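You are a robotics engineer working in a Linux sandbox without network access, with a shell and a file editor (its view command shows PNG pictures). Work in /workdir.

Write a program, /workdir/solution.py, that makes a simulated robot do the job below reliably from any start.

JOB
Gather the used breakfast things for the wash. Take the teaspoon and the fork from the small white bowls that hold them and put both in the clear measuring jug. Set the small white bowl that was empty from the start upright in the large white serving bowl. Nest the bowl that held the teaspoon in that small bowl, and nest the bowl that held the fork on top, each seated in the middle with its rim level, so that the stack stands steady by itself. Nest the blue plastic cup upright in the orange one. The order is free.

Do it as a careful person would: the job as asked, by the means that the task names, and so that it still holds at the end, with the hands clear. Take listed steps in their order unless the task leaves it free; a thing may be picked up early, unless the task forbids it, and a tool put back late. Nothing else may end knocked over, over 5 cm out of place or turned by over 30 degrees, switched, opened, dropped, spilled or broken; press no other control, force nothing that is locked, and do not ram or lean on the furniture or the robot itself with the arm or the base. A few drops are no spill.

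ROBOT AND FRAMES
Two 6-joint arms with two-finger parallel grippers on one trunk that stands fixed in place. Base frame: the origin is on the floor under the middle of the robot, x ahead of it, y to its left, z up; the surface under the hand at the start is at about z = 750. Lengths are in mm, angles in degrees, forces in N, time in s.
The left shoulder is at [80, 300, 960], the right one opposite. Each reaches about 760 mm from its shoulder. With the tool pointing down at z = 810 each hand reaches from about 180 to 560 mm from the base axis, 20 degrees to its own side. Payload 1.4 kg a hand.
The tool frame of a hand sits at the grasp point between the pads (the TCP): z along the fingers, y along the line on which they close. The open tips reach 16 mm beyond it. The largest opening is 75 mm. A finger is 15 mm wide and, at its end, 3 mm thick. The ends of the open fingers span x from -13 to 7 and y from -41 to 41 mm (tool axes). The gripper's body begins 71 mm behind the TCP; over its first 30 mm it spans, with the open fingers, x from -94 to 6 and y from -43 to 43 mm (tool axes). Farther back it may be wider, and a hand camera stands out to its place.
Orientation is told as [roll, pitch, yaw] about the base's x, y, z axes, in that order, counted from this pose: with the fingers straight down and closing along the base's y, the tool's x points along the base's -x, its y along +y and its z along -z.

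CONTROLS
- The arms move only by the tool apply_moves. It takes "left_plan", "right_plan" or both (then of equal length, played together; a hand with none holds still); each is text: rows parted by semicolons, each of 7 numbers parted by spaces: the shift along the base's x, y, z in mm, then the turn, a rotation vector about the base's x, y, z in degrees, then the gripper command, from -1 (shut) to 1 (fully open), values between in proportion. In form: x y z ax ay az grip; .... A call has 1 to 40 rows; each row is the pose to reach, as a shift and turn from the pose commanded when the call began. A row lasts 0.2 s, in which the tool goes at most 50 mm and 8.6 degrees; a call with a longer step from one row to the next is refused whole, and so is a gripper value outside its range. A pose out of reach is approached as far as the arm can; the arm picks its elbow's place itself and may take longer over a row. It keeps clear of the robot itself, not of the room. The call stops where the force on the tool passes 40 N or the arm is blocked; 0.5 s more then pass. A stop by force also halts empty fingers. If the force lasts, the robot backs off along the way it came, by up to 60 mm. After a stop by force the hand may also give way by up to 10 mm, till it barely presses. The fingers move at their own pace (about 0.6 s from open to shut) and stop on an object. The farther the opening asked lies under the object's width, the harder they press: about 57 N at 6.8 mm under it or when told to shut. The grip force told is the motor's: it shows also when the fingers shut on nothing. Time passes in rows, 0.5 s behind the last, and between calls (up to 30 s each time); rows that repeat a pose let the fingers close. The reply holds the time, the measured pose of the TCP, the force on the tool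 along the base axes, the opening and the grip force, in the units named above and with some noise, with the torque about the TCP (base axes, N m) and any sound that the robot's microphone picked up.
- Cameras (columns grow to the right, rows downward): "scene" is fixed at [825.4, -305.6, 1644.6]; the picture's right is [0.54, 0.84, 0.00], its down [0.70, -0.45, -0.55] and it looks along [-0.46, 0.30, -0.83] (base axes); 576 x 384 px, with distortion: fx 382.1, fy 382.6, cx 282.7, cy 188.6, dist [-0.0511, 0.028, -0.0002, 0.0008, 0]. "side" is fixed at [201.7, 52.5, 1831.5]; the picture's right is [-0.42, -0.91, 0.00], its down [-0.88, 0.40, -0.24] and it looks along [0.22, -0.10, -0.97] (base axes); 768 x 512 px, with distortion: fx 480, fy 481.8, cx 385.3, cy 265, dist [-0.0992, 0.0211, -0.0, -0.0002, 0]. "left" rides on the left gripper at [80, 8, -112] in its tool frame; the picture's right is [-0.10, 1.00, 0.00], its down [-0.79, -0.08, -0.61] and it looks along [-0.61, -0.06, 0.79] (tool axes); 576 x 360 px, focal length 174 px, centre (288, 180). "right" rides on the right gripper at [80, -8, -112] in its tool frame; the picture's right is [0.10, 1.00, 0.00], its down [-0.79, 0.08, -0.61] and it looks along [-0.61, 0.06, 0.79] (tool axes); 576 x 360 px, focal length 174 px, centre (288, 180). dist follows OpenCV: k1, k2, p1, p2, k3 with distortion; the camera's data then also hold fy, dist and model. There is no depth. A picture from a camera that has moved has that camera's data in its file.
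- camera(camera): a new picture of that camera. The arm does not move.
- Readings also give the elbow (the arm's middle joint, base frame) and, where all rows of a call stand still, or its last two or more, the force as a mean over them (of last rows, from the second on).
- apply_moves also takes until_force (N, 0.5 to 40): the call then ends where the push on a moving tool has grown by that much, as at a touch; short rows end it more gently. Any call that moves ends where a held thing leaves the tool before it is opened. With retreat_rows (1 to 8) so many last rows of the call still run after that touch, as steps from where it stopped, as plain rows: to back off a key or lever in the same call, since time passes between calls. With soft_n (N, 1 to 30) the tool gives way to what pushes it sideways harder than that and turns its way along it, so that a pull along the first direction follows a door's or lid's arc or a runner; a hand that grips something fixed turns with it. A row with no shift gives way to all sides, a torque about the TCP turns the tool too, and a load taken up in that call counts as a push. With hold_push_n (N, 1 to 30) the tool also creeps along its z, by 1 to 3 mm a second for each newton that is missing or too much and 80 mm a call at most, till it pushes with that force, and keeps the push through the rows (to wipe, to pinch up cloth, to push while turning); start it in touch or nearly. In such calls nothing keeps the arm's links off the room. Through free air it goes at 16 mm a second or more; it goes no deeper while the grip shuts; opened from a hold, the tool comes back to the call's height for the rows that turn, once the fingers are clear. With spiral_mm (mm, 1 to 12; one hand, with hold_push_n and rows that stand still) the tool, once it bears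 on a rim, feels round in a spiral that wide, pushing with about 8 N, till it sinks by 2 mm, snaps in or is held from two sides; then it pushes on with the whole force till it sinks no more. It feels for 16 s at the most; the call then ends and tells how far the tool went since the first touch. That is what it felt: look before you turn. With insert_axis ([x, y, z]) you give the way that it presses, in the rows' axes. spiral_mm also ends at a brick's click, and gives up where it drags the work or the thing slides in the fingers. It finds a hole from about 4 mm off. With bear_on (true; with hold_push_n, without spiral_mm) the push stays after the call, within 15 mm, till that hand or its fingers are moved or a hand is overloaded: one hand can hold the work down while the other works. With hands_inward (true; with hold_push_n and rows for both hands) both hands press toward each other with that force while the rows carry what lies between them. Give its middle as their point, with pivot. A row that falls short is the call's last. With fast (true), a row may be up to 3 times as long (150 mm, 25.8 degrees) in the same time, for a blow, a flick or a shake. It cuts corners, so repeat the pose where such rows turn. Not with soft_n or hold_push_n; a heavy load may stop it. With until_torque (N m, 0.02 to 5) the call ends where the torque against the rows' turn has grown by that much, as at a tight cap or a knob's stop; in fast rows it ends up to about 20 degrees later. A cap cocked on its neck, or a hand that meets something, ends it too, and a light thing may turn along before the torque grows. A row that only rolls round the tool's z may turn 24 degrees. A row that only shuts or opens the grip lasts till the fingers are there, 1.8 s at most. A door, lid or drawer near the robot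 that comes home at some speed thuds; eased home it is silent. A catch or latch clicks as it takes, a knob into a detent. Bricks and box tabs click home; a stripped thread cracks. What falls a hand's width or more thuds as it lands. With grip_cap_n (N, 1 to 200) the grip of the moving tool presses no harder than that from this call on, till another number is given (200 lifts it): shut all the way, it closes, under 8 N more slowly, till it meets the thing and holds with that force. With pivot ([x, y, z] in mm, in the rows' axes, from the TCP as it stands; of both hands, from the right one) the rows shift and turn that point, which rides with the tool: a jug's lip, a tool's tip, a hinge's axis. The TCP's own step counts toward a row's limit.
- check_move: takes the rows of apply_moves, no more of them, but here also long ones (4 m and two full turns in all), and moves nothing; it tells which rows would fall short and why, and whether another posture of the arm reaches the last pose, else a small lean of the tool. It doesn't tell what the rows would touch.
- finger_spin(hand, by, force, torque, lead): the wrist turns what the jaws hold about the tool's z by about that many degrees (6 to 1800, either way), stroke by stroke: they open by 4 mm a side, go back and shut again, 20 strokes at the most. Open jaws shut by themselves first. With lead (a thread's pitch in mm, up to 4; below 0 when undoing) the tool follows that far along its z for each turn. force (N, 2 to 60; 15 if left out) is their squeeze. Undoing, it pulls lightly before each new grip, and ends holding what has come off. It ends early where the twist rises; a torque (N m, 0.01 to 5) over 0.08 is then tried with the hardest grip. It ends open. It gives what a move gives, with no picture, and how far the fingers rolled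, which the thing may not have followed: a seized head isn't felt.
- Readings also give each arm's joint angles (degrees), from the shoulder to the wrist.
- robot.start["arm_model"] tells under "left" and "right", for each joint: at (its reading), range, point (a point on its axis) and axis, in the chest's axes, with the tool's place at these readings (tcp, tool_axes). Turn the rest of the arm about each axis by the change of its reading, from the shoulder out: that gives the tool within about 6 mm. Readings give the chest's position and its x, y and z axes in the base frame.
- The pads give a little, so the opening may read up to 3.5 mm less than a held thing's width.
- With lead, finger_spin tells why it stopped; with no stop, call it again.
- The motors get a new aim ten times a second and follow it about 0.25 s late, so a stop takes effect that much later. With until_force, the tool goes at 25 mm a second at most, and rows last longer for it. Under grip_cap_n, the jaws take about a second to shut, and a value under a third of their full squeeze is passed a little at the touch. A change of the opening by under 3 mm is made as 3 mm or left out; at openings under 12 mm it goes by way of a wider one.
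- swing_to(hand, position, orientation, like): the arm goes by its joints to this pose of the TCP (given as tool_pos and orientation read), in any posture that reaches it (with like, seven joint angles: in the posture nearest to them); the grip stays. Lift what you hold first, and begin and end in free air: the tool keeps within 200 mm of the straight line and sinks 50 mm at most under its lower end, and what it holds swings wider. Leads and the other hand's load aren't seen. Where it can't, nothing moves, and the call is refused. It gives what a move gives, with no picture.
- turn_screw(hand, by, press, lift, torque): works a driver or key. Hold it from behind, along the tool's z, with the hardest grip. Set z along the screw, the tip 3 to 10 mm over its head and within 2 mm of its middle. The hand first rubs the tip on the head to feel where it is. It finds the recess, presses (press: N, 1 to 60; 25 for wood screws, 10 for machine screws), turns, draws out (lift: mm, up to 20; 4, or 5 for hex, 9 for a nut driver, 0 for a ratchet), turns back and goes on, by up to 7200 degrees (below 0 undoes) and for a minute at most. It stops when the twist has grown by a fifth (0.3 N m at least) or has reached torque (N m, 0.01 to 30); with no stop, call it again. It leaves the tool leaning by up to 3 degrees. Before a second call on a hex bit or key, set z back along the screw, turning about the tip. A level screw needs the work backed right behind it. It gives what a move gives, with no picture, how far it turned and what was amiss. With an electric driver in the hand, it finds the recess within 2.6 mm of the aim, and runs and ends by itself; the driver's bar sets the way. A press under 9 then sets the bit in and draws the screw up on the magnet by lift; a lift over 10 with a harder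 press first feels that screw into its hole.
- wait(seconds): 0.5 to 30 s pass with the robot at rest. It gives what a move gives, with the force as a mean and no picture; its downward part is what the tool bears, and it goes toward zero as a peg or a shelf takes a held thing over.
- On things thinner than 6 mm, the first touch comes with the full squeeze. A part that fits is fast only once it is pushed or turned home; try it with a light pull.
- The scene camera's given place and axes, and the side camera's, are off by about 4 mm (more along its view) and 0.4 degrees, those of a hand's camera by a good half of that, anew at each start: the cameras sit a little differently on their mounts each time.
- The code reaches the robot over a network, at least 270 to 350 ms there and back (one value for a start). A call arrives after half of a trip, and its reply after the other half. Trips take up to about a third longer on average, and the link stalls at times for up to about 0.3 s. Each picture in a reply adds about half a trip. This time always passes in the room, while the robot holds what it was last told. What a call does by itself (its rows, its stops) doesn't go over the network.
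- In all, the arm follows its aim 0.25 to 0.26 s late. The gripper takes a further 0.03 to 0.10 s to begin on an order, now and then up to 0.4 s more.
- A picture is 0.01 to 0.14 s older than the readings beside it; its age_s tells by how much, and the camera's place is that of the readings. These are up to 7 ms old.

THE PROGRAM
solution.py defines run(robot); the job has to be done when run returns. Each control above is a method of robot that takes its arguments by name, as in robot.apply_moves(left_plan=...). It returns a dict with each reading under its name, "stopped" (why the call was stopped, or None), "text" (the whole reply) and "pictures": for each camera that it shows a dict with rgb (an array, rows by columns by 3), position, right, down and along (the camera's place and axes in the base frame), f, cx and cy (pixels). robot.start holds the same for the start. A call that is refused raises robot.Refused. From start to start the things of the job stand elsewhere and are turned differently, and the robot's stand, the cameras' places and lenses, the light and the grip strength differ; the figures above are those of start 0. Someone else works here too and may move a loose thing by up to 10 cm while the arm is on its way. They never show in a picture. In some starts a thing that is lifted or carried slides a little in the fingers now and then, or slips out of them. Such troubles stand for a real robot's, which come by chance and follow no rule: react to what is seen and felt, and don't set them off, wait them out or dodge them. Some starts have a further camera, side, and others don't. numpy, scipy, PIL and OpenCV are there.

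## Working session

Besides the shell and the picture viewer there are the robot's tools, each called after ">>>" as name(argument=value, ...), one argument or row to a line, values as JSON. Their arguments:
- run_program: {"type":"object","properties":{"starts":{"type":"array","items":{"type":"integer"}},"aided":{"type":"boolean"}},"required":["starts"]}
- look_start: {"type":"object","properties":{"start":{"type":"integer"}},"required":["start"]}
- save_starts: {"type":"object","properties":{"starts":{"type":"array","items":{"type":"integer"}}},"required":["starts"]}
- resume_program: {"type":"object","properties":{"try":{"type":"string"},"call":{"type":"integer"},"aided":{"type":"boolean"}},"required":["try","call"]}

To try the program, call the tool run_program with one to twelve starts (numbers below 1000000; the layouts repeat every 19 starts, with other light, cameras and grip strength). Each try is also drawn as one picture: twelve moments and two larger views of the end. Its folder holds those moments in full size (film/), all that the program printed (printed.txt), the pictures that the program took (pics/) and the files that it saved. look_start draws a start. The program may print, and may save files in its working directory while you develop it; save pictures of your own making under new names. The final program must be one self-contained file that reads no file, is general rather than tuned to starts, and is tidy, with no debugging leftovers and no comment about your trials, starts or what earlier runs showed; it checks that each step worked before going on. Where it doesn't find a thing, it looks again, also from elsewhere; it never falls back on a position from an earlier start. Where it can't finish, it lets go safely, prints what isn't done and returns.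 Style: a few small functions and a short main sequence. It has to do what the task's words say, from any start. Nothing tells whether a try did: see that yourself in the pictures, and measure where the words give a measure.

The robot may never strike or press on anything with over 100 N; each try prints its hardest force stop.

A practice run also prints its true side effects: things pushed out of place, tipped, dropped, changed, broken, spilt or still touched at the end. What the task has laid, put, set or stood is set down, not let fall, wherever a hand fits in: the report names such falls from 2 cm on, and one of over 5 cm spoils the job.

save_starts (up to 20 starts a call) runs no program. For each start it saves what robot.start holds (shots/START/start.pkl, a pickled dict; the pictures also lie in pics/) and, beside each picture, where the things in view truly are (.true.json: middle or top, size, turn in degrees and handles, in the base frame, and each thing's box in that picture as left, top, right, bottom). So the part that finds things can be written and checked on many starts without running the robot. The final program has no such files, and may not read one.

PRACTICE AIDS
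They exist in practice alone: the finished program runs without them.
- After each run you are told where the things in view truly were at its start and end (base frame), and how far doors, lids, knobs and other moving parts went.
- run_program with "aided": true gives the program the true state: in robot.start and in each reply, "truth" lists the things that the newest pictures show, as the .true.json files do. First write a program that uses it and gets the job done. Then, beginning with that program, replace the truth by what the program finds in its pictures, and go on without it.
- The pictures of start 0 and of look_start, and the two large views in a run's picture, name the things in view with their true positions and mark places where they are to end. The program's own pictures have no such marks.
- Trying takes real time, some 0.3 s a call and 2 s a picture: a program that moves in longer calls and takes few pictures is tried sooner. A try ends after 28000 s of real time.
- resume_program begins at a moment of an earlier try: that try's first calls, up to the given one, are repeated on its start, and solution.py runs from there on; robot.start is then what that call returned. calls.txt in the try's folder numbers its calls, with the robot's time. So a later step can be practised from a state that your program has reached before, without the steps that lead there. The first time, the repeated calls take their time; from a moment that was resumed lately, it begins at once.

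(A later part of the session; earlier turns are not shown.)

```bash
cd /workdir && ls && wc -l prog.py wrap.py && cat prog.py
```

```text
__pycache__
an1.pkl
an1.py
an2.pkl
an2.py
an3.py
an4.py
an5.py
an6.py
an7.py
core.py
dev.py
devlib.py
kin.py
last.sh
lay.py
mont.py
pics
prog.py
runs
see.py
shots
solution.py
start0
truth_all.txt
vis0.py
viz
wrap.py
  569 prog.py
   73 wrap.py
  642 total
import cv2
import numpy as np
from scipy.spatial.transform import Rotation

UP = np.array([0.0, 0.0, 1.0])
TOOL_DOWN = np.diag([-1.0, 1.0, -1.0])
JOINTS = [0, 1, 3, 4, 5, 6]
TABLE = 750.0


def unit(v):
    return v / np.maximum(np.linalg.norm(v, axis=-1, keepdims=True), 1e-9)


def turn(vector):
    """Rotation matrices from rotation vectors (radians) of any leading shape."""
    vector = np.asarray(vector, float)
    return Rotation.from_rotvec(vector.reshape(-1, 3)).as_matrix().reshape(vector.shape + (3,))


def turn_between(start, end):
    """Rotation vectors that take the axes start to the axes end."""
    change = end @ np.swapaxes(start, -1, -2)
    return Rotation.from_matrix(change.reshape(-1, 3, 3)).as_rotvec().reshape(change.shape[:-1])


def apply(axes, v):
    return (axes @ np.asarray(v, float)[..., None])[..., 0]


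class Arm:
    def __init__(self, robot, name):
        model = robot.start["arm_model"][name]
        chest = np.array(robot.start["chest position"])
        self.robot, self.name = robot, name
        self.zero = np.radians(model["at"])[JOINTS]
        self.low, self.high = np.radians(model["range"])[JOINTS].T
        self.points = np.array(model["point"])[JOINTS] + chest
        self.axes = unit(np.array(model["axis"])[JOINTS])
        self.tcp = np.array(model["tcp"]) + chest
        self.tool = Rotation.from_matrix(np.array(model["tool_axes"]).T).as_matrix()
        self.bias = np.zeros(6)
        self.grip = 1.0
        self.read(robot.start)

    def forward(self, q):
        axes, shift, pivots, spins = np.eye(3) + 0 * q[..., :1, None], 0, [], []
        for i, (point, axis) in enumerate(zip(self.points, self.axes)):
            pivots.append(axes @ point + shift)
            spins.append(axes @ axis)
            axes = axes @ turn(axis * (q[..., i, None] - self.zero[i]))
            shift = pivots[-1] - axes @ point
        place = axes @ self.tcp + shift
        pivots, spins = np.stack(pivots, -2), np.stack(spins, -2)
        jacobian = np.concatenate([np.cross(spins, place[..., None, :] - pivots), 200 * spins], -1)
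        return place, axes @ self.tool, jacobian

    def solve(self, place, axes, seed=None):
        q = np.broadcast_to(self.zero if seed is None else seed, place.shape[:-1] + (6,))
        for _ in range(25):
            now, now_axes, jacobian = self.forward(q)
            error = np.concatenate([place - now, 200 * turn_between(now_axes, axes)], -1)
            normal = jacobian @ np.swapaxes(jacobian, -1, -2) + 100 * np.eye(6)
            step = np.linalg.solve(normal, jacobian @ error[..., None])[..., 0]
            step /= np.maximum(1, np.abs(step).max(-1, keepdims=True) / 0.4)
            q = np.clip(q + step, self.low, self.high)
        return q, np.linalg.norm(error, axis=-1)

    def slack(self, place, axes):
        q, miss = self.solve(place, axes)
        room = np.degrees(np.minimum(q - self.low, self.high - q)) - [0, 0, 22, 0, 0, 0]
        return np.where(miss < 1, room.min(-1), -30 - miss / 10)

    def read(self, reply):
        self.reply = reply
        place = np.array(reply[self.name + "_tool_pos"])
        axes = Rotation.from_euler("xyz", reply[self.name + "_orientation"], degrees=True).as_matrix() @ TOOL_DOWN
        self.q = self.solve(place, axes, np.radians(reply[self.name + "_joint angles"])[JOINTS])[0]
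        self.opening = reply[self.name + "_opening"]
        self.force = np.array(reply[self.name + "_ft_force"])
        return reply["stopped"]

    def pose(self):
        return self.forward(self.q + self.bias)[:2]

    def play(self, shifts, turns, **options):
        rows = np.column_stack([shifts, np.degrees(turns), np.full(len(shifts), self.grip)])
        plan = "; ".join(" ".join(f"{value:.2f}" for value in row) for row in rows)
        return self.read(self.robot.apply_moves(**{self.name + "_plan": plan}, **options))

    def line(self, place, axes=None, step=30, **options):
        axes = self.pose()[1] if axes is None else axes
        goal, goal_axes, _ = self.forward(self.solve(place, axes, self.q)[0] - self.bias)
        now, now_axes, _ = self.forward(self.q)
        shift, spin = goal - now, turn_between(now_axes, goal_axes)
        count = int(min(40, 1 + max(np.linalg.norm(shift) / step, np.linalg.norm(spin) / 0.12)))
        share = np.arange(1, count + 1)[:, None] / count
        return self.play(share * shift, share * spin, **options)

    def follow(self, path, path_axes):
        """Plays a densely sampled path that begins at the present pose."""
        effort = np.r_[0, np.maximum(np.linalg.norm(np.diff(path, axis=0), axis=1) / 26,
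                                     np.linalg.norm(turn_between(path_axes[:-1], path_axes[1:]), axis=1) / 0.09).cumsum()]
        marks = np.unique(np.searchsorted(effort, np.linspace(0, effort[-1], int(effort[-1]) + 2)))
        for first in range(0, len(marks) - 1, 24):
            start, rest = marks[first], marks[first + 1:first + 25]
            stopped = self.play(path[rest] - path[start], turn_between(path_axes[start], path_axes[rest]))
            if stopped:
                return stopped

    def jaws(self, opening, **options):
        self.grip = opening / 37.5 - 1
        return self.play(np.zeros((2, 3)), np.zeros((2, 3)), **options)


class View:
    def __init__(self, picture):
        self.given = (np.array(picture["position"], float),
                      Rotation.from_matrix(np.array([picture[k] for k in ("right", "down", "along")]).T).as_matrix())
        self.place, self.axes = self.given
        self.focal = np.array([picture["f"], picture.get("fy", picture["f"])])
        self.centre = np.array([picture["cx"], picture["cy"]]) - 0.5
        self.dist = np.array(picture.get("dist", np.zeros(5)))
        self.rgb = cv2.GaussianBlur(np.asarray(picture["rgb"], np.float32), (0, 0), 0.7)
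        self.clear = np.zeros(self.rgb.shape[:2], np.float32)
        self.clear[2:-2, 2:-2] = 1

    def project(self, points):
        x, y, z = np.moveaxis((points - self.place) @ self.axes, -1, 0)
        x, y = (np.clip(v / np.maximum(z, 1), -3, 3) for v in (x, y))
        k1, k2, p1, p2, k3 = self.dist
        r2 = x * x + y * y
        gain = 1 + r2 * (k1 + r2 * (k2 + r2 * k3))
        bent = [x * gain + 2 * p1 * x * y + p2 * (r2 + 2 * x * x), y * gain + 2 * p2 * x * y + p1 * (r2 + 2 * y * y)]
        return np.stack(bent, -1) * self.focal + self.centre

    def hide(self, points):
        cv2.fillConvexPoly(self.clear, cv2.convexHull(np.int32(self.project(points))), 0)


def sample(image, pixels):
    flat = np.float32(pixels).reshape(-1, pixels.shape[-2], 2)
    return cv2.remap(image, flat, None, cv2.INTER_LINEAR).reshape(pixels.shape[:-1] + image.shape[2:])


def spokes(count):
    angle = np.linspace(0, 2 * np.pi, count, endpoint=False)
    return np.stack([np.cos(angle), np.sin(angle), 0 * angle], 1)


class Vessel:
    def __init__(self, name, colour, radius, lip, height, base):
        self.name, self.colour = name, colour
        self.radius, self.lip, self.height, self.base = radius, lip, height, base
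        self.centre = np.array([0.0, 0.0, TABLE + height])
        self.axes = np.eye(3)
        self.inside = None
        self.holder = None

    def rim(self, count=120):
        return self.centre + self.radius * spokes(count) @ self.axes.T

    def wall(self, depth):
        share = np.clip(depth / self.height, 0, 1)
        return self.radius - (self.radius - self.base) * (0.35 * share + 0.65 * share ** 2.5 if self.colour == "white" else share)

    def surface(self):
        return np.concatenate([self.centre + ((self.wall(d) + 2) * spokes(24) - d * UP) @ self.axes.T for d in np.linspace(0, self.height, 5)])

    def distance(self, points):
        depth = self.centre[2] - points[..., 2]
        return np.maximum(-depth, np.abs(np.linalg.norm(points[..., :2] - self.centre[:2], axis=-1) - self.wall(depth)) - 2)


def edges(view, vessel, reach):
    points = vessel.rim()
    out = unit(points - vessel.centre)
    pixel = view.project(points)
    slope = np.stack([view.project(points + d) - pixel for d in np.eye(3) * 0.1], 1) * 10
    normal = unit(np.einsum("ni,nij->nj", np.cross(vessel.axes[:, 2], out), slope) @ [[0, 1], [-1, 0]])
    gain = apply(slope, normal)
    sense = np.where((gain * out).sum(1) < 0, -1, 1)[:, None]
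    gain, normal = gain * sense, normal * sense
    steps = np.arange(-reach - 0.5, reach + 0.6, 0.5)
    probe = pixel[:, None] + (steps + vessel.lip * np.linalg.norm(gain, axis=1)[:, None])[..., None] * normal[:, None]
    change = np.gradient(sample(view.rgb, probe), axis=1)
    strength = (-change[..., 2] if vessel.colour == "white" else np.linalg.norm(change, axis=2) / 1.5) * (sample(view.clear, probe) > 0.99)
    best = (np.minimum(strength, 6 + strength / 10) * (1 - 0.4 * (steps / reach) ** 2))[:, 1:-1].argmax(1) + 1
    a, b, c = (strength[np.arange(len(best)), best + k] for k in (-1, 0, 1))
    offset = steps[best] + np.clip(0.25 * (a - c) / np.minimum(a - 2 * b + c, -1e-3), -0.5, 0.5)
    seen = sample(view.clear, pixel[None])[0] > 0.99
    found = seen & (b > 1.5)
    return points[found], gain[found], offset[found], seen.sum()


def robust_step(rows, offsets, reach, information, pull):
    step = np.zeros(rows.shape[1])
    for _ in range(6):
        weight = 1 / (1 + ((offsets - rows @ step) / (reach / 2.5)) ** 2) ** 2 / reach ** 2
        total = rows.T @ (weight[:, None] * rows) + information
        step = np.linalg.solve(total, rows.T @ (weight * offsets) + information @ pull)
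    return step, total


def fit_loose(view, vessel, reaches, shift=8, tilt=0.15):
    centre, axes, state = vessel.centre.copy(), vessel.axes, np.zeros(6)
    information = np.diag(np.repeat([shift, tilt], 3) ** -2.0)
    for reach in reaches:
        points, gain, offsets, seen = edges(view, vessel, reach)
        state += robust_step(np.hstack([gain, np.cross(points - vessel.centre, gain)]), offsets, reach, information, -state)[0]
        vessel.centre, vessel.axes = centre + state[:3], turn(state[3:]) @ axes
    return (np.abs(offsets) < 1).sum() / max(seen, 30)


def hand_parts(opening):
    """Corner points, in tool axes, of the convex parts of a hand: two fingers, the slide, the motor."""
    half = opening / 2
    fingers = [np.array([[x, side * (half + y), z] for z, xs, thick in ((16, (-4, 3), 3), (0, (-13, 7), 6), (-35, (-27, 7), 14), (-71, (-60, 7), 24))
                         for x in xs for y in (0, thick)]) for side in (-1, 1)]
    slide = np.array([[x, y, z] for x in (-94, 7) for y in (-45, 45) for z in (-71, -101)])
    motor = np.array([[x, y, z] for x in (-76, -12) for y in (-32, 32) for z in (-101, -170)])
    return fingers + [slide, motor]


def hand_points(opening):
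    lens = np.array([[x, y, z] for x in (72, 108) for y in (-24, 24) for z in (-105, -142)])
    fingers, blocks = hand_parts(opening)[:2], hand_parts(opening)[2:] + [lens]
    share = np.linspace(0, 1, 5)[:, None, None]
    points = [f[:-4] + share * (f[4:] - f[:-4]) for f in fingers]
    points += [b[0] + np.stack(np.meshgrid(*[np.linspace(0, 1, n) for n in (5, 5, 2)]), -1) * (b[-1] - b[0]) for b in blocks]
    return np.concatenate([p.reshape(-1, 3) for p in points] + [np.linspace([-10, 0, -130], [72, 0, -125], 5)])


class World:
    def __init__(self, robot):
        self.robot = robot
        self.arms = [Arm(robot, "left"), Arm(robot, "right")]
        self.fixed = [name for name in ("scene", "side") if name in robot.start["pictures"]]
        self.bowls = [Vessel(name, "white", 73.8, 1.2, 67, 33) for name in ("empty bowl", "teaspoon's bowl", "fork's bowl")]
        self.serving = Vessel("serving bowl", "white", 123.2, 1.9, 99, 55)
        self.blue, self.orange = (Vessel(colour + " cup", colour, 36.2, 0, 99, 28) for colour in ("blue", "orange"))
        self.jug = Vessel("jug", "clear", 59, 0, 145, 49)
        self.vessels = self.bowls + [self.serving, self.blue, self.orange, self.jug]
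        self.cutlery = [Utensil("teaspoon", self.bowls[1], 809, 115, 3), Utensil("fork", self.bowls[2], 823, 142, 15)]
        doubts = {name: [5, 5, 7, .008, .008, .008] for name in self.fixed}
        doubts.update({arm.name: np.radians([1, 1.5, 1.5, 2, 1.5, 3.5]) for arm in self.arms})
        doubts.update({vessel.name: [50, 50] for vessel in self.vessels})
        ends = np.cumsum([len(d) for d in doubts.values()])
        self.slot = {name: np.arange(end - len(doubts[name]), end) for name, end in zip(doubts, ends)}
        self.state = np.zeros(ends[-1])
        self.cov = np.diag(np.concatenate(list(doubts.values())) ** 2)
        self.posture = {arm.name: arm.q for arm in self.arms}

    def put(self, vessel, xy, doubt=20):
        slot = self.slot[vessel.name]
        self.state[slot] = vessel.centre[:2] = xy
        self.cov[slot], self.cov[:, slot] = 0, 0
        self.cov[slot, slot] = doubt ** 2

    def loosen(self, name, doubt):
        self.cov[self.slot[name], self.slot[name]] += doubt ** 2

    def aim(self, view):
        """Sets the view's pose from the state; returns a point and how the state shifts and turns the view about it."""
        error, (place, axes) = self.state[self.slot[view.name]], view.given
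        if view.arm is None:
            view.place, view.axes = place + error[:3], turn(error[3:]) @ axes
            return view.place, np.eye(6)
        view.arm.bias = error
        read, read_axes, _ = view.arm.forward(view.arm.q)
        true, true_axes, jacobian = view.arm.forward(view.arm.q + error)
        view.place, view.axes = true + true_axes @ read_axes.T @ (place - read), true_axes @ read_axes.T @ axes
        return true, jacobian.T / np.repeat([1, 200], 3)[:, None]

    def picture(self, name):
        view = View(self.robot.camera(camera=name)["pictures"][name])
        view.name, view.arm = name, next((arm for arm in self.arms if arm.name == name), None)
        self.aim(view)
        for arm in [view.arm] if view.arm else self.arms:
            place, axes = arm.pose()
            for part in hand_parts(arm.opening):
                part = part + np.sign(part - part.mean(0)) * (2 if view.arm else 8)
                view.hide(place + part[part[:, 2] > -150] @ axes.T if view.arm else place + part @ axes.T)
        return view

    def correct(self, view, reaches):
        standing = [v for v in self.vessels if not v.holder and not v.inside and v.colour != "clear"]
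        before, information = self.state.copy(), np.linalg.inv(self.cov)
        for reach in reaches:
            pivot, motion = self.aim(view)
            rows, offsets, view.support = [], [], {}
            for vessel in standing:
                points, gain, offset, seen = edges(view, vessel, reach)
                block = np.zeros((len(points), len(self.state)))
                block[:, self.slot[view.name]] = -np.hstack([gain, np.cross(points - pivot, gain)]) @ motion
                block[:, self.slot[vessel.name]] = gain[:, :2]
                rows.append(block), offsets.append(offset)
                view.support[vessel.name] = ((np.abs(offset) < 1).sum(), seen)
            step, total = robust_step(np.vstack(rows), np.concatenate(offsets), reach, information, before - self.state)
            self.state += step
            for vessel in standing:
                vessel.centre[:2] = self.state[self.slot[vessel.name]]
        self.cov = np.linalg.inv(total)
        self.aim(view)

    def look(self, arm):
        moved = np.abs(arm.q - self.posture[arm.name]).max()
        self.posture[arm.name] = arm.q
        self.loosen(arm.name, np.radians(0.25 + 0.6 * min(1, moved / 0.7)))
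        for vessel in self.vessels:
            self.loosen(vessel.name, 0.7)
        view = self.picture(arm.name)
        first = self.cov[self.slot[arm.name][5], self.slot[arm.name][5]] > 0.05 ** 2
        held = [v for v in self.vessels if v.holder is arm]
        clear = view.clear.copy()
        for vessel in held:
            follow_hand(vessel)
            view.hide(vessel.surface())
        self.correct(view, (22, 16, 11, 8, 5, 3, 2, 1.5) if first else (8, 5, 3, 2, 1.5))
        view.clear = clear
        for vessel in held:
            follow_hand(vessel)
            vessel.support = fit_loose(view, vessel, (10, 7, 5, 3, 2, 1.5, 1.5))
            note_hold(vessel, arm)
        return view

    def survey(self):
        for name in self.fixed:
            self.correct(self.picture(name), (6, 4, 3, 2, 1.5))

    def clearance(self, points, ignore=None):
        gaps = [v.distance(points) for v in self.vessels if v is not ignore and not v.holder]
        from_jug = np.linalg.norm(points[..., :2] - self.jug.centre[:2], axis=-1)
        handle = np.maximum(points[..., 2] - self.jug.centre[2] + 12, np.abs(from_jug - 90) - 22)
        gaps += [np.maximum(handle, 0) + 4, points[..., 2] - TABLE - 40]
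        gaps += [u.distance(points) for u in self.cutlery if u is not ignore and not u.holder]
        return np.min(gaps, axis=(0, -1))


def note_hold(thing, arm):
    place, axes = arm.pose()
    thing.holder, thing.hold = arm, (axes.T @ (thing.centre - place), axes.T @ thing.axes)


def follow_hand(thing):
    place, axes = thing.holder.pose()
    thing.centre, thing.axes = place + axes @ thing.hold[0], axes @ thing.hold[1]


class Utensil:
    """centre is the spot on the handle to be gripped; the first axis points to the head, the third off the upper face."""
    def __init__(self, name, bowl, level, length, rise):
        self.name, self.bowl, self.level = name, bowl, level
        self.tip = np.array([length, 0.0, rise])
        self.centre, self.axes, self.holder, self.inside = np.zeros(3), np.eye(3), None, None

    def surface(self):
        return self.centre + np.linspace([115 - self.tip[0] - 24, 0, 0], self.tip, 12) @ self.axes.T

    def distance(self, points):
        ends = self.surface()[[0, -1]]
        share = np.clip((points - ends[0]) @ (ends[1] - ends[0]) / np.sum((ends[1] - ends[0]) ** 2), 0, 1)
        return np.linalg.norm(points - ends[0] - share[..., None] * (ends[1] - ends[0]), axis=-1) - 8


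def grid(*values):
    return [v.ravel() for v in np.meshgrid(*values, indexing="ij")]


def about(axis, degrees):
    return turn(np.radians(degrees)[..., None] * np.asarray(axis, float))


def tool_poses(hold, centres, axes):
    """Where the tool must be for the thing that it holds so to have these poses."""
    tool_axes = axes @ hold[1].T
    return centres - apply(tool_axes, hold[0]), tool_axes


def rate(world, arm, places, axes, rise, opening, ignore, skip_tips=False):
    points = hand_points(opening)
    slack = np.minimum(arm.slack(places, axes), arm.slack(places + rise * UP, axes))
    gap = np.full(len(places), -50.0)
    near = slack > -20
    if near.any():
        gap[near] = world.clearance(places[near, None] + points @ np.swapaxes(axes[near], 1, 2), ignore)
    return np.minimum(slack, 16) + 2 * np.minimum(slack - 3, 0) + np.minimum(gap, 16) + 3 * np.minimum(gap - 4, 0)


def travel(world, arm, place, axes):
    cargo = [t for t in world.vessels + world.cutlery if t.holder is arm]
    start, start_axes = arm.pose()
    for thing in cargo:
        follow_hand(thing)
    points = np.vstack([hand_points(arm.opening)] + [(t.surface() - start) @ start_axes for t in cargo])
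    goal = arm.solve(place, axes)[0]
    share = np.linspace(0, 1, 201)[:, None]
    path_axes = arm.forward(arm.q + arm.bias + share * (goal - arm.bias - arm.q))[1]
    straight, bump = start + share * (place - start), np.minimum(1, 3.5 * np.minimum(share, 1 - share))
    detours = np.stack(grid([0, -50, -100, -160], [0], [0, 40, 80, 130]), 1)
    paths = straight + bump * detours[:, None]
    probes, probe_axes = paths[:, 12:-12:8], path_axes[12:-12:8]
    gap = world.clearance(probes[:, :, None] + points @ np.swapaxes(probe_axes, 1, 2)).min(1)
    miss = arm.solve(probes, np.broadcast_to(probe_axes, probes.shape + (3,)))[1].max(1)
    best = np.argmax(np.minimum(gap, 35) - miss - np.linalg.norm(detours, axis=1) / 25)
    trace("travel", detours[best], gap[best], miss[best])
    check(arm.follow(paths[best], path_axes))


def trace(*a):
    pass


class Trouble(Exception):
    pass


def check(stopped):
    if stopped:
        raise Trouble(stopped)


def park(world, arm):
    side = np.sign(arm.points[0, 1])
    place = np.array([270, 370 * side, 1030.0])
    if np.linalg.norm(arm.pose()[0] - place) > 30:
        travel(world, arm, place, about(UP, 18 * side) @ about([0, 1, 0], -15) @ TOOL_DOWN)


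def employ(world, arm):
    for other in world.arms:
        if other is not arm:
            park(world, other)


def close_in(world, arm, goal, way, gaps):
    """Steps in along way, taking a new look before each step. goal gives the tool's pose at the end."""
    planned = goal()[0]
    for gap in gaps:
        world.look(arm)
        place, axes = goal()
        if np.linalg.norm(place - planned) > 25:
            raise Trouble("the target has moved")
        check(arm.line(place + gap * way, axes, step=12 if gap < 30 else 25))


def rim_hold(vessel, lean, side):
    """The vessel's pose in tool axes when its rim is pinched."""
    wall, depth = (17, 17) if vessel.colour == "white" else (5, 13)
    axes = about([0, 1, 0], wall) @ about(UP, 90 * side) @ about([0, 1, 0], -lean) @ TOOL_DOWN
    pinch = np.array([vessel.wall(depth) - 0.5, 0, -depth])
    tip = np.array([0.35 * depth * np.tan(np.radians(lean)) * np.cos(np.radians(lean)), 0, 16 - 0.35 * depth * np.sin(np.radians(lean)) ** 2 / np.cos(np.radians(lean))])
    return tip - axes.T @ pinch, axes.T


def nest(world, vessel, below, pitch):
    spins = about(UP, np.arange(0, 360, 10.0))
    rise = below.centre[2] + 22 - (below.centre[2] + pitch - vessel.height)
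    lift = below.centre[2] + pitch + rise - vessel.centre[2]
    options = []
    for arm in world.arms:
        for lean, side in zip(*grid([10, 20, 30, 40, 50], [-1, 1])):
            hold = rim_hold(vessel, lean, side)
            takes = rate(world, arm, *tool_poses(hold, vessel.centre, spins), min(lift, 120), 30, vessel)
            leaves = rate(world, arm, *tool_poses(hold, below.centre + pitch * UP, spins), rise, 16, vessel if below is world.serving else below)
            twist = np.abs((np.arange(36)[:, None] - np.arange(36) + 18) % 36 - 18)
            total = takes[:, None] + leaves - 0.2 * twist - lean / 3
            take, leave = np.unravel_index(total.argmax(), total.shape)
            options.append((total.max(), arm, hold, take, leave, lean, side, takes[take], leaves[leave]))
    score, arm, hold, take, leave, *rest = max(options, key=lambda o: o[0])
    trace("plan", vessel.name, arm.name, score, take, leave, rest)
    employ(world, arm)
    goal = lambda: tool_poses(hold, vessel.centre, spins[take])
    arm.grip = 32 / 37.5 - 1
    travel(world, arm, goal()[0] + 100 * UP, goal()[1])
    close_in(world, arm, goal, -goal()[1][:, 2], (45, 18, 0))
    world.look(arm)
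    trace("at", arm.pose()[0] - goal()[0])
    check(arm.jaws(0))
    vessel.axes = spins[take]
    note_hold(vessel, arm)
    check(arm.line(arm.pose()[0] + 45 * UP, step=15))
    world.look(arm)
    check(arm.line(arm.pose()[0] + (min(lift, 120) - 35) * UP))

    def goal():
        normal = hold[1].T @ vessel.hold[1][:, 2]
        level = (vessel.hold[0], hold[1] @ turn(np.cross(UP, normal)))
        return tool_poses(level, np.r_[below.centre[:2], below.centre[2] + pitch], spins[leave])
    travel(world, arm, goal()[0] + rise * UP, goal()[1])
    close_in(world, arm, goal, UP, (rise - 15, 40, 14) if vessel.colour == "white" else (rise - 8, rise - 35, 40, 14))
    world.look(arm)
    arm.line(goal()[0] - 14 * UP, goal()[1], step=4, until_force=5)
    world.look(arm)
    trace("down", arm.pose()[0] - goal()[0])
    arm.jaws(15)
    vessel.holder, vessel.inside = None, below
    place, axes = arm.pose()
    arm.line(place - 30 * axes[:, 2], step=12)
    arm.line(arm.pose()[0] + 60 * UP)
    view = world.look(arm)
    trace("end", fit_loose(view, vessel, (6, 4, 3, 2, 1.5)), vessel.centre - below.centre, np.degrees(vessel.axes[:2, 2]))


def utensil_hold(angle):
    axes = about([0, 1, 0], angle - 90) @ about(UP, 180) @ TOOL_DOWN
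    return np.array([0, 0, 9.0]), axes.T


def stow(world, utensil):
    jug = world.jug
    rolls = np.arange(-40, 41, 10.0)
    options = []
    for arm in world.arms:
        heading = np.degrees(np.arctan2(*(jug.centre - arm.points[0])[1::-1]))
        swing, lean, spin = grid([-40, -20, 0, 20, 40], np.arange(5, 31, 5.0), [-20, 0, 20])
        axes = about(UP, heading + swing) @ about([0, 1, 0], 90 + lean) @ about([1, 0, 0], 180 + spin)
        tips = -unit(np.cross(np.cross(UP, -axes[:, :, 0]), UP)) * np.minimum(34, 10 + lean)[:, None] + (8 - jug.height) * UP
        offsets = tips - axes @ utensil.tip
        for angle in (65, 70, 75, 80, 85, 90):
            hold = utensil_hold(angle)
            takes = rate(world, arm, *tool_poses(hold, utensil.centre, utensil.axes @ about([1, 0, 0], rolls)), 50, 22, utensil) - (rolls / 10) ** 2
            leaves = rate(world, arm, *tool_poses(hold, jug.centre + offsets, axes), jug.height + 10, 18, utensil) + lean / 4 - np.abs(spin) / 10 - np.abs(swing) / 20
            k = leaves.argmax()
            options.append((takes.max() + leaves.max(), arm, hold, rolls[takes.argmax()], offsets[k], axes[k], tips[k], angle, swing[k], lean[k], spin[k], takes.max(), leaves.max()))
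    score, arm, hold, roll, offset, stand, tip, *rest = max(options, key=lambda o: o[0])
    trace("plan", utensil.name, arm.name, score, roll, rest)
    employ(world, arm)
    goal = lambda: tool_poses(hold, utensil.centre, utensil.axes @ about([1, 0, 0], roll))
    arm.grip = 24 / 37.5 - 1
    travel(world, arm, goal()[0] + 75 * UP, goal()[1])
    close_in(world, arm, goal, -goal()[1][:, 2], (45, 18, 0))
    world.look(arm)
    trace("at", arm.pose()[0] - goal()[0])
    check(arm.jaws(0))
    utensil.holder, utensil.hold = arm, hold
    check(arm.line(arm.pose()[0] + 70 * UP, step=15))
    world.look(arm)
    goal = lambda: tool_poses(hold, jug.centre + offset, stand)
    way = np.r_[-0.6 * tip[:2], jug.height + 15] / (jug.height + 15)
    travel(world, arm, goal()[0] + (jug.height + 15) * way, goal()[1])
    close_in(world, arm, goal, way, (jug.height - 10, 70, 18))
    arm.line(goal()[0] - 8 * UP, goal()[1], step=4, until_force=4)
    world.look(arm)
    trace("down", arm.pose()[0] - goal()[0])
    arm.jaws(22)
    utensil.holder, utensil.inside = None, jug
    utensil.centre, utensil.axes = jug.centre + offset, stand
    place, axes = arm.pose()
    arm.line(place - 25 * axes[:, 2] + 15 * UP, step=12)
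    arm.line(arm.pose()[0] - 30 * axes[:, 2] + 60 * UP)
    world.look(arm)


def run(robot):
    world = World(robot)
    for arm in world.arms:
        arm.line(arm.pose()[0] + 110 * UP, about([0, 1, 0], -20) @ TOOL_DOWN)
    world.survey()
    for arm in world.arms:
        world.look(arm)
    for utensil in world.cutlery:
        stow(world, utensil)
    nest(world, world.blue, world.orange, 22)
    for bowl, below, pitch in zip(world.bowls, [world.serving] + world.bowls, (-24, 26, 26)):
        nest(world, bowl, below, pitch)
    for arm in world.arms:
        park(world, arm)
    world.survey()
```

```bash
cd /workdir && cat wrap.py && cat solution.py && cat lay.py && cat last.sh mont.py
```

```text
# dev wrapper: logging and oracle hooks around prog.py
import pickle, traceback, sys, time
import numpy as np
import prog as P
np.set_printoptions(precision=1,suppress=True,linewidth=250,legacy='1.25')
OUT=open('dbg.txt','w',buffering=1); ITEMS=[]; G=dict(calls=0,truth=[],last={})
def fmt(a): return f'{a:.1f}' if isinstance(a,float) else '['+' '.join(fmt(x) for x in a)+']' if isinstance(a,(list,tuple)) else str(a)
def say(*a): print(G['calls'],*[fmt(x) for x in a],file=OUT)
P.trace=say
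NAMES=('teaspoon','fork','cereal bowl','serving bowl','plastic cup','measuring jug')
class Spy:
    def __init__(s,robot): s.r=robot; s.start=robot.start; s.Refused=robot.Refused
    def __getattr__(s,n):
        def f(**k):
            r=getattr(s.r,n)(**k); G['calls']+=1
            if r.get('stopped'): say('STOP',r['stopped'][:150])
            for line in r['text'].split('\n'):
                if 'sound' in line or 'heard' in line or 'short' in line: say('TEXT',line[:200])
            if n=='camera':
                G['pic']=r['pictures'][k['camera']]; G['truth']=[t for t in r.get('truth') or [] if 'centre' in t and t['name'] in NAMES]
                ch=[t for t in G['truth'] if (t['name'],tuple(t['centre']),t['tilt']) not in G['last']]
                for t in ch: G['last'][(t['name'],tuple(t['centre']),t['tilt'])]=1
                if ch and len(ITEMS)>1: say('      T',*[f"{t['name'][:5]}{[int(x) for x in t['centre']]} y{t['yaw']:.0f} t{t['tilt']} z{int(t['foot_top_z'][0])}".replace(', ',',') for t in ch])
            return r
        return f
def near(name,xy):
    c=[t for t in G['truth'] if t['name']==name]
    return min(c,key=lambda t:np.linalg.norm(np.array(t['centre'][:2])-xy)) if c else None
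def jug_xy(t): y=np.radians(t['yaw']); return np.array(t['centre'][:2])-15*np.array([np.cos(y),np.sin(y)])
def oracle_init(w,robot):
    T=G['truth']=[t for t in robot.start['truth'] if 'centre' in t]
    b=sorted([t['centre'][:2] for t in T if t['name']=='cereal bowl'],key=lambda c:-c[1])
    for v,c in zip(w.bowls,b): w.put(v,c,1)
    w.put(w.serving,near('serving bowl',0)['centre'][:2],1); w.put(w.jug,jug_xy(near('measuring jug',0)),1)
    v=P.View(robot.start['pictures']['scene']); cups=[t['centre'] for t in T if t['name']=='plastic cup']
    cups.sort(key=lambda c:-(P.sample(v.rgb,v.project(np.array([[c]],float)))[0,0]@[-1,0,1]))
    w.put(w.blue,cups[0][:2],1); w.put(w.orange,cups[1][:2],1); oracle_cutlery(w)
def oracle_cutlery(w):
    for u in w.cutlery:
        t=near(u.name,0)
        if t and not u.holder and not u.inside:
            u.axes=P.about(P.UP,t['yaw']); u.centre=np.r_[(np.array(t['centre'])-(44 if u.name=='teaspoon' else 45)*u.axes[:,0])[:2],u.level]
def oracle_update(w):
    oracle_cutlery(w)
    for v in w.vessels:
        if v.holder or v.inside: continue
        n={'white':'cereal bowl' if v.radius<100 else 'serving bowl','clear':'measuring jug'}.get(v.colour,'plastic cup')
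        t=near(n,v.centre[:2])
        if t is None: continue
        xy=jug_xy(t) if v is w.jug else np.array(t['centre'][:2]); d=np.linalg.norm(xy-v.centre[:2])
        if 6<d<110 and min(np.linalg.norm(xy-o.centre[:2]) for o in w.vessels if o is not v)>30: say('ORACLE moved',v.name,xy-v.centre[:2]); w.put(v,xy,1)
def run(robot,oracle=True,main=None):
    spy=Spy(robot); init=P.World.__init__; pic=P.World.picture; look=P.World.look
    def init2(w,r):
        init(w,r); G['world']=w
        if oracle: oracle_init(w,r)
    def pic2(w,name):
        v=pic(w,name)
        ITEMS.append(dict(cam=name,pic=G['pic'],truth=G['truth'],call=G['calls'],arms={a.name:(a.q,a.bias.copy(),a.opening) for a in w.arms},view=v,
            things={t.name:(t.centre.copy(),t.axes.copy(),t.holder and t.holder.name,t.inside and t.inside.name) for t in w.vessels+w.cutlery}))
        if oracle: oracle_update(w)
        return v
    def look2(w,arm,*a,**k):
        p0=arm.pose()[0]; v=look(w,arm,*a,**k)
        held=[f'{t.name} sup {t.support:.2f} c {t.centre} tilt {np.degrees(t.axes[:2,2])}' for t in w.vessels if t.holder is arm]
        say('   look',arm.name[0],arm.pose()[0],'d',arm.pose()[0]-p0,'open',arm.opening,'n',sum(s[0] for s in v.support.values()),*held)
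        ITEMS[-1]['after']={t.name:(t.centre.copy(),t.axes.copy()) for t in w.vessels+w.cutlery}
        return v
    P.World.__init__=init2; P.World.picture=pic2; P.World.look=look2
    try: (main or P.run)(spy)
    except Exception: say(traceback.format_exc()); print('EXCEPTION',traceback.format_exc()[-300:])
    for it in ITEMS: v=it.pop('view'); it['pose']=(v.place,v.axes)
    pickle.dump(dict(start=robot.start,items=ITEMS),open('log.pkl','wb'))
import sys; sys.path.insert(0,'/workdir')
import wrap
def run(robot): wrap.run(robot)
import json,glob,pickle,numpy as np
def layout(s):
    T={}
    for f in glob.glob(f'/workdir/shots/{s}/pics/*.true.json'):
        for t in json.load(open(f))['things']:
            if 'centre' in t: T[(t['name'],tuple(t['centre']))]=t
    T=list(T.values()); o={}
    b=sorted([t['centre'][:2] for t in T if t['name']=='cereal bowl'],key=lambda c:c[1])
    o['fork bowl'],o['spoon bowl'],o['empty bowl']=map(np.array,b)
    g=lambda n:[t for t in T if t['name']==n]
    o['serving']=np.array(g('serving bowl')[0]['centre'][:2]); j=g('measuring jug')[0]; y=np.radians(j['yaw'])
    o['jug']=np.array(j['centre'][:2])-15*np.array([np.cos(y),np.sin(y)]); o['jug yaw']=j['yaw']
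    o['cups']=[np.array(t['centre'][:2]) for t in g('plastic cup')]
    return o
ls -d /workdir/runs/* | tail -${1:-1} | head -1
import sys,cv2,numpy as np
def mont(ims,cols,out,labels=None,size=None):
    ims=[cv2.imread(i) if isinstance(i,str) else i for i in ims]
    h,w=ims[0].shape[:2]
    if size: w,h=size
    ims=[cv2.resize(i,(w,h),interpolation=cv2.INTER_AREA if i.shape[1]>w else cv2.INTER_CUBIC).copy() for i in ims]
    for k,i in enumerate(ims): cv2.putText(i,str(labels[k] if labels else k),(4,18),0,0.6,(0,255,255),2)
    while len(ims)%cols: ims.append(np.zeros_like(ims[0]))
    cv2.imwrite(out,np.vstack([np.hstack(ims[r:r+cols]) for r in range(0,len(ims),cols)]))
if __name__=='__main__':
    import os
    fs=sys.argv[3:]; mont(fs,int(sys.argv[2]),sys.argv[1],[os.path.basename(f)[:-4] for f in fs])
```

>>> run_program(
  starts=[3],
  aided=true,
)

```text
start 3: the program ran to its end; ended at 223 s after 167 calls; force stops 0; side effects: none; picture: runs/012_start3/film.png
truly, at the start (base frame, mm): teaspoon middle [380.0, 29.0, 814.0], turned -90.0 degrees; measuring jug middle [560.0, -45.0, 822.0], turned -90.0 degrees; fork middle [400.0, -180.0, 828.0], turned -90.0 degrees; cereal bowl middle [380.0, 240.0, 784.0], turned -90.0 degrees; serving bowl middle [600.0, 250.0, 800.0], turned -90.0 degrees; cereal bowl middle [380.0, 30.0, 784.0], turned -90.0 degrees; cereal bowl top [380.0, 240.0, 758.0], turned -90.0 degrees; cereal bowl middle [400.0, -180.0, 784.0], turned -90.0 degrees; bowl top [380.0, 30.0, 758.0], turned -90.0 degrees; plastic cup middle [538.0, -295.0, 800.0], turned 132.0 degrees; plastic beaker top [661.0, -255.0, 754.0], turned 92.0 degrees; plastic cup middle [661.0, -255.0, 800.0], turned 92.0 degrees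; tumbler middle [610.0, -475.0, 796.0], turned -90.0 degrees; tumbler middle [622.0, -568.0, 796.0], turned -90.0 degrees; microfibre cloth middle [715.0, 64.0, 768.0], its own corners [[606.0, 96.0, 755.0], [715.0, 60.0, 753.0], [763.0, 23.0, 753.0], [717.0, 60.0, 791.0]], 31% lying open
truly, at the end (base frame, mm): teaspoon middle [567.0, -17.0, 807.0], turned 163.0 degrees; measuring jug middle [560.0, -45.0, 822.0], turned -90.0 degrees; fork middle [566.0, -20.0, 835.0], turned -123.0 degrees; cereal bowl middle [595.0, 253.0, 792.0], turned -90.0 degrees; serving bowl middle [600.0, 250.0, 800.0], turned -90.0 degrees; cereal bowl middle [593.0, 256.0, 817.0], turned -90.0 degrees; cereal bowl top [595.0, 253.0, 766.0], turned -90.0 degrees; cereal bowl middle [589.0, 258.0, 841.0], turned -90.0 degrees; bowl top [593.0, 256.0, 791.0], turned -90.0 degrees; plastic cup middle [654.0, -249.0, 844.0], turned 135.0 degrees; plastic beaker top [654.0, -249.0, 754.0], turned 86.0 degrees; tumbler middle [610.0, -475.0, 796.0], turned -90.0 degrees
```

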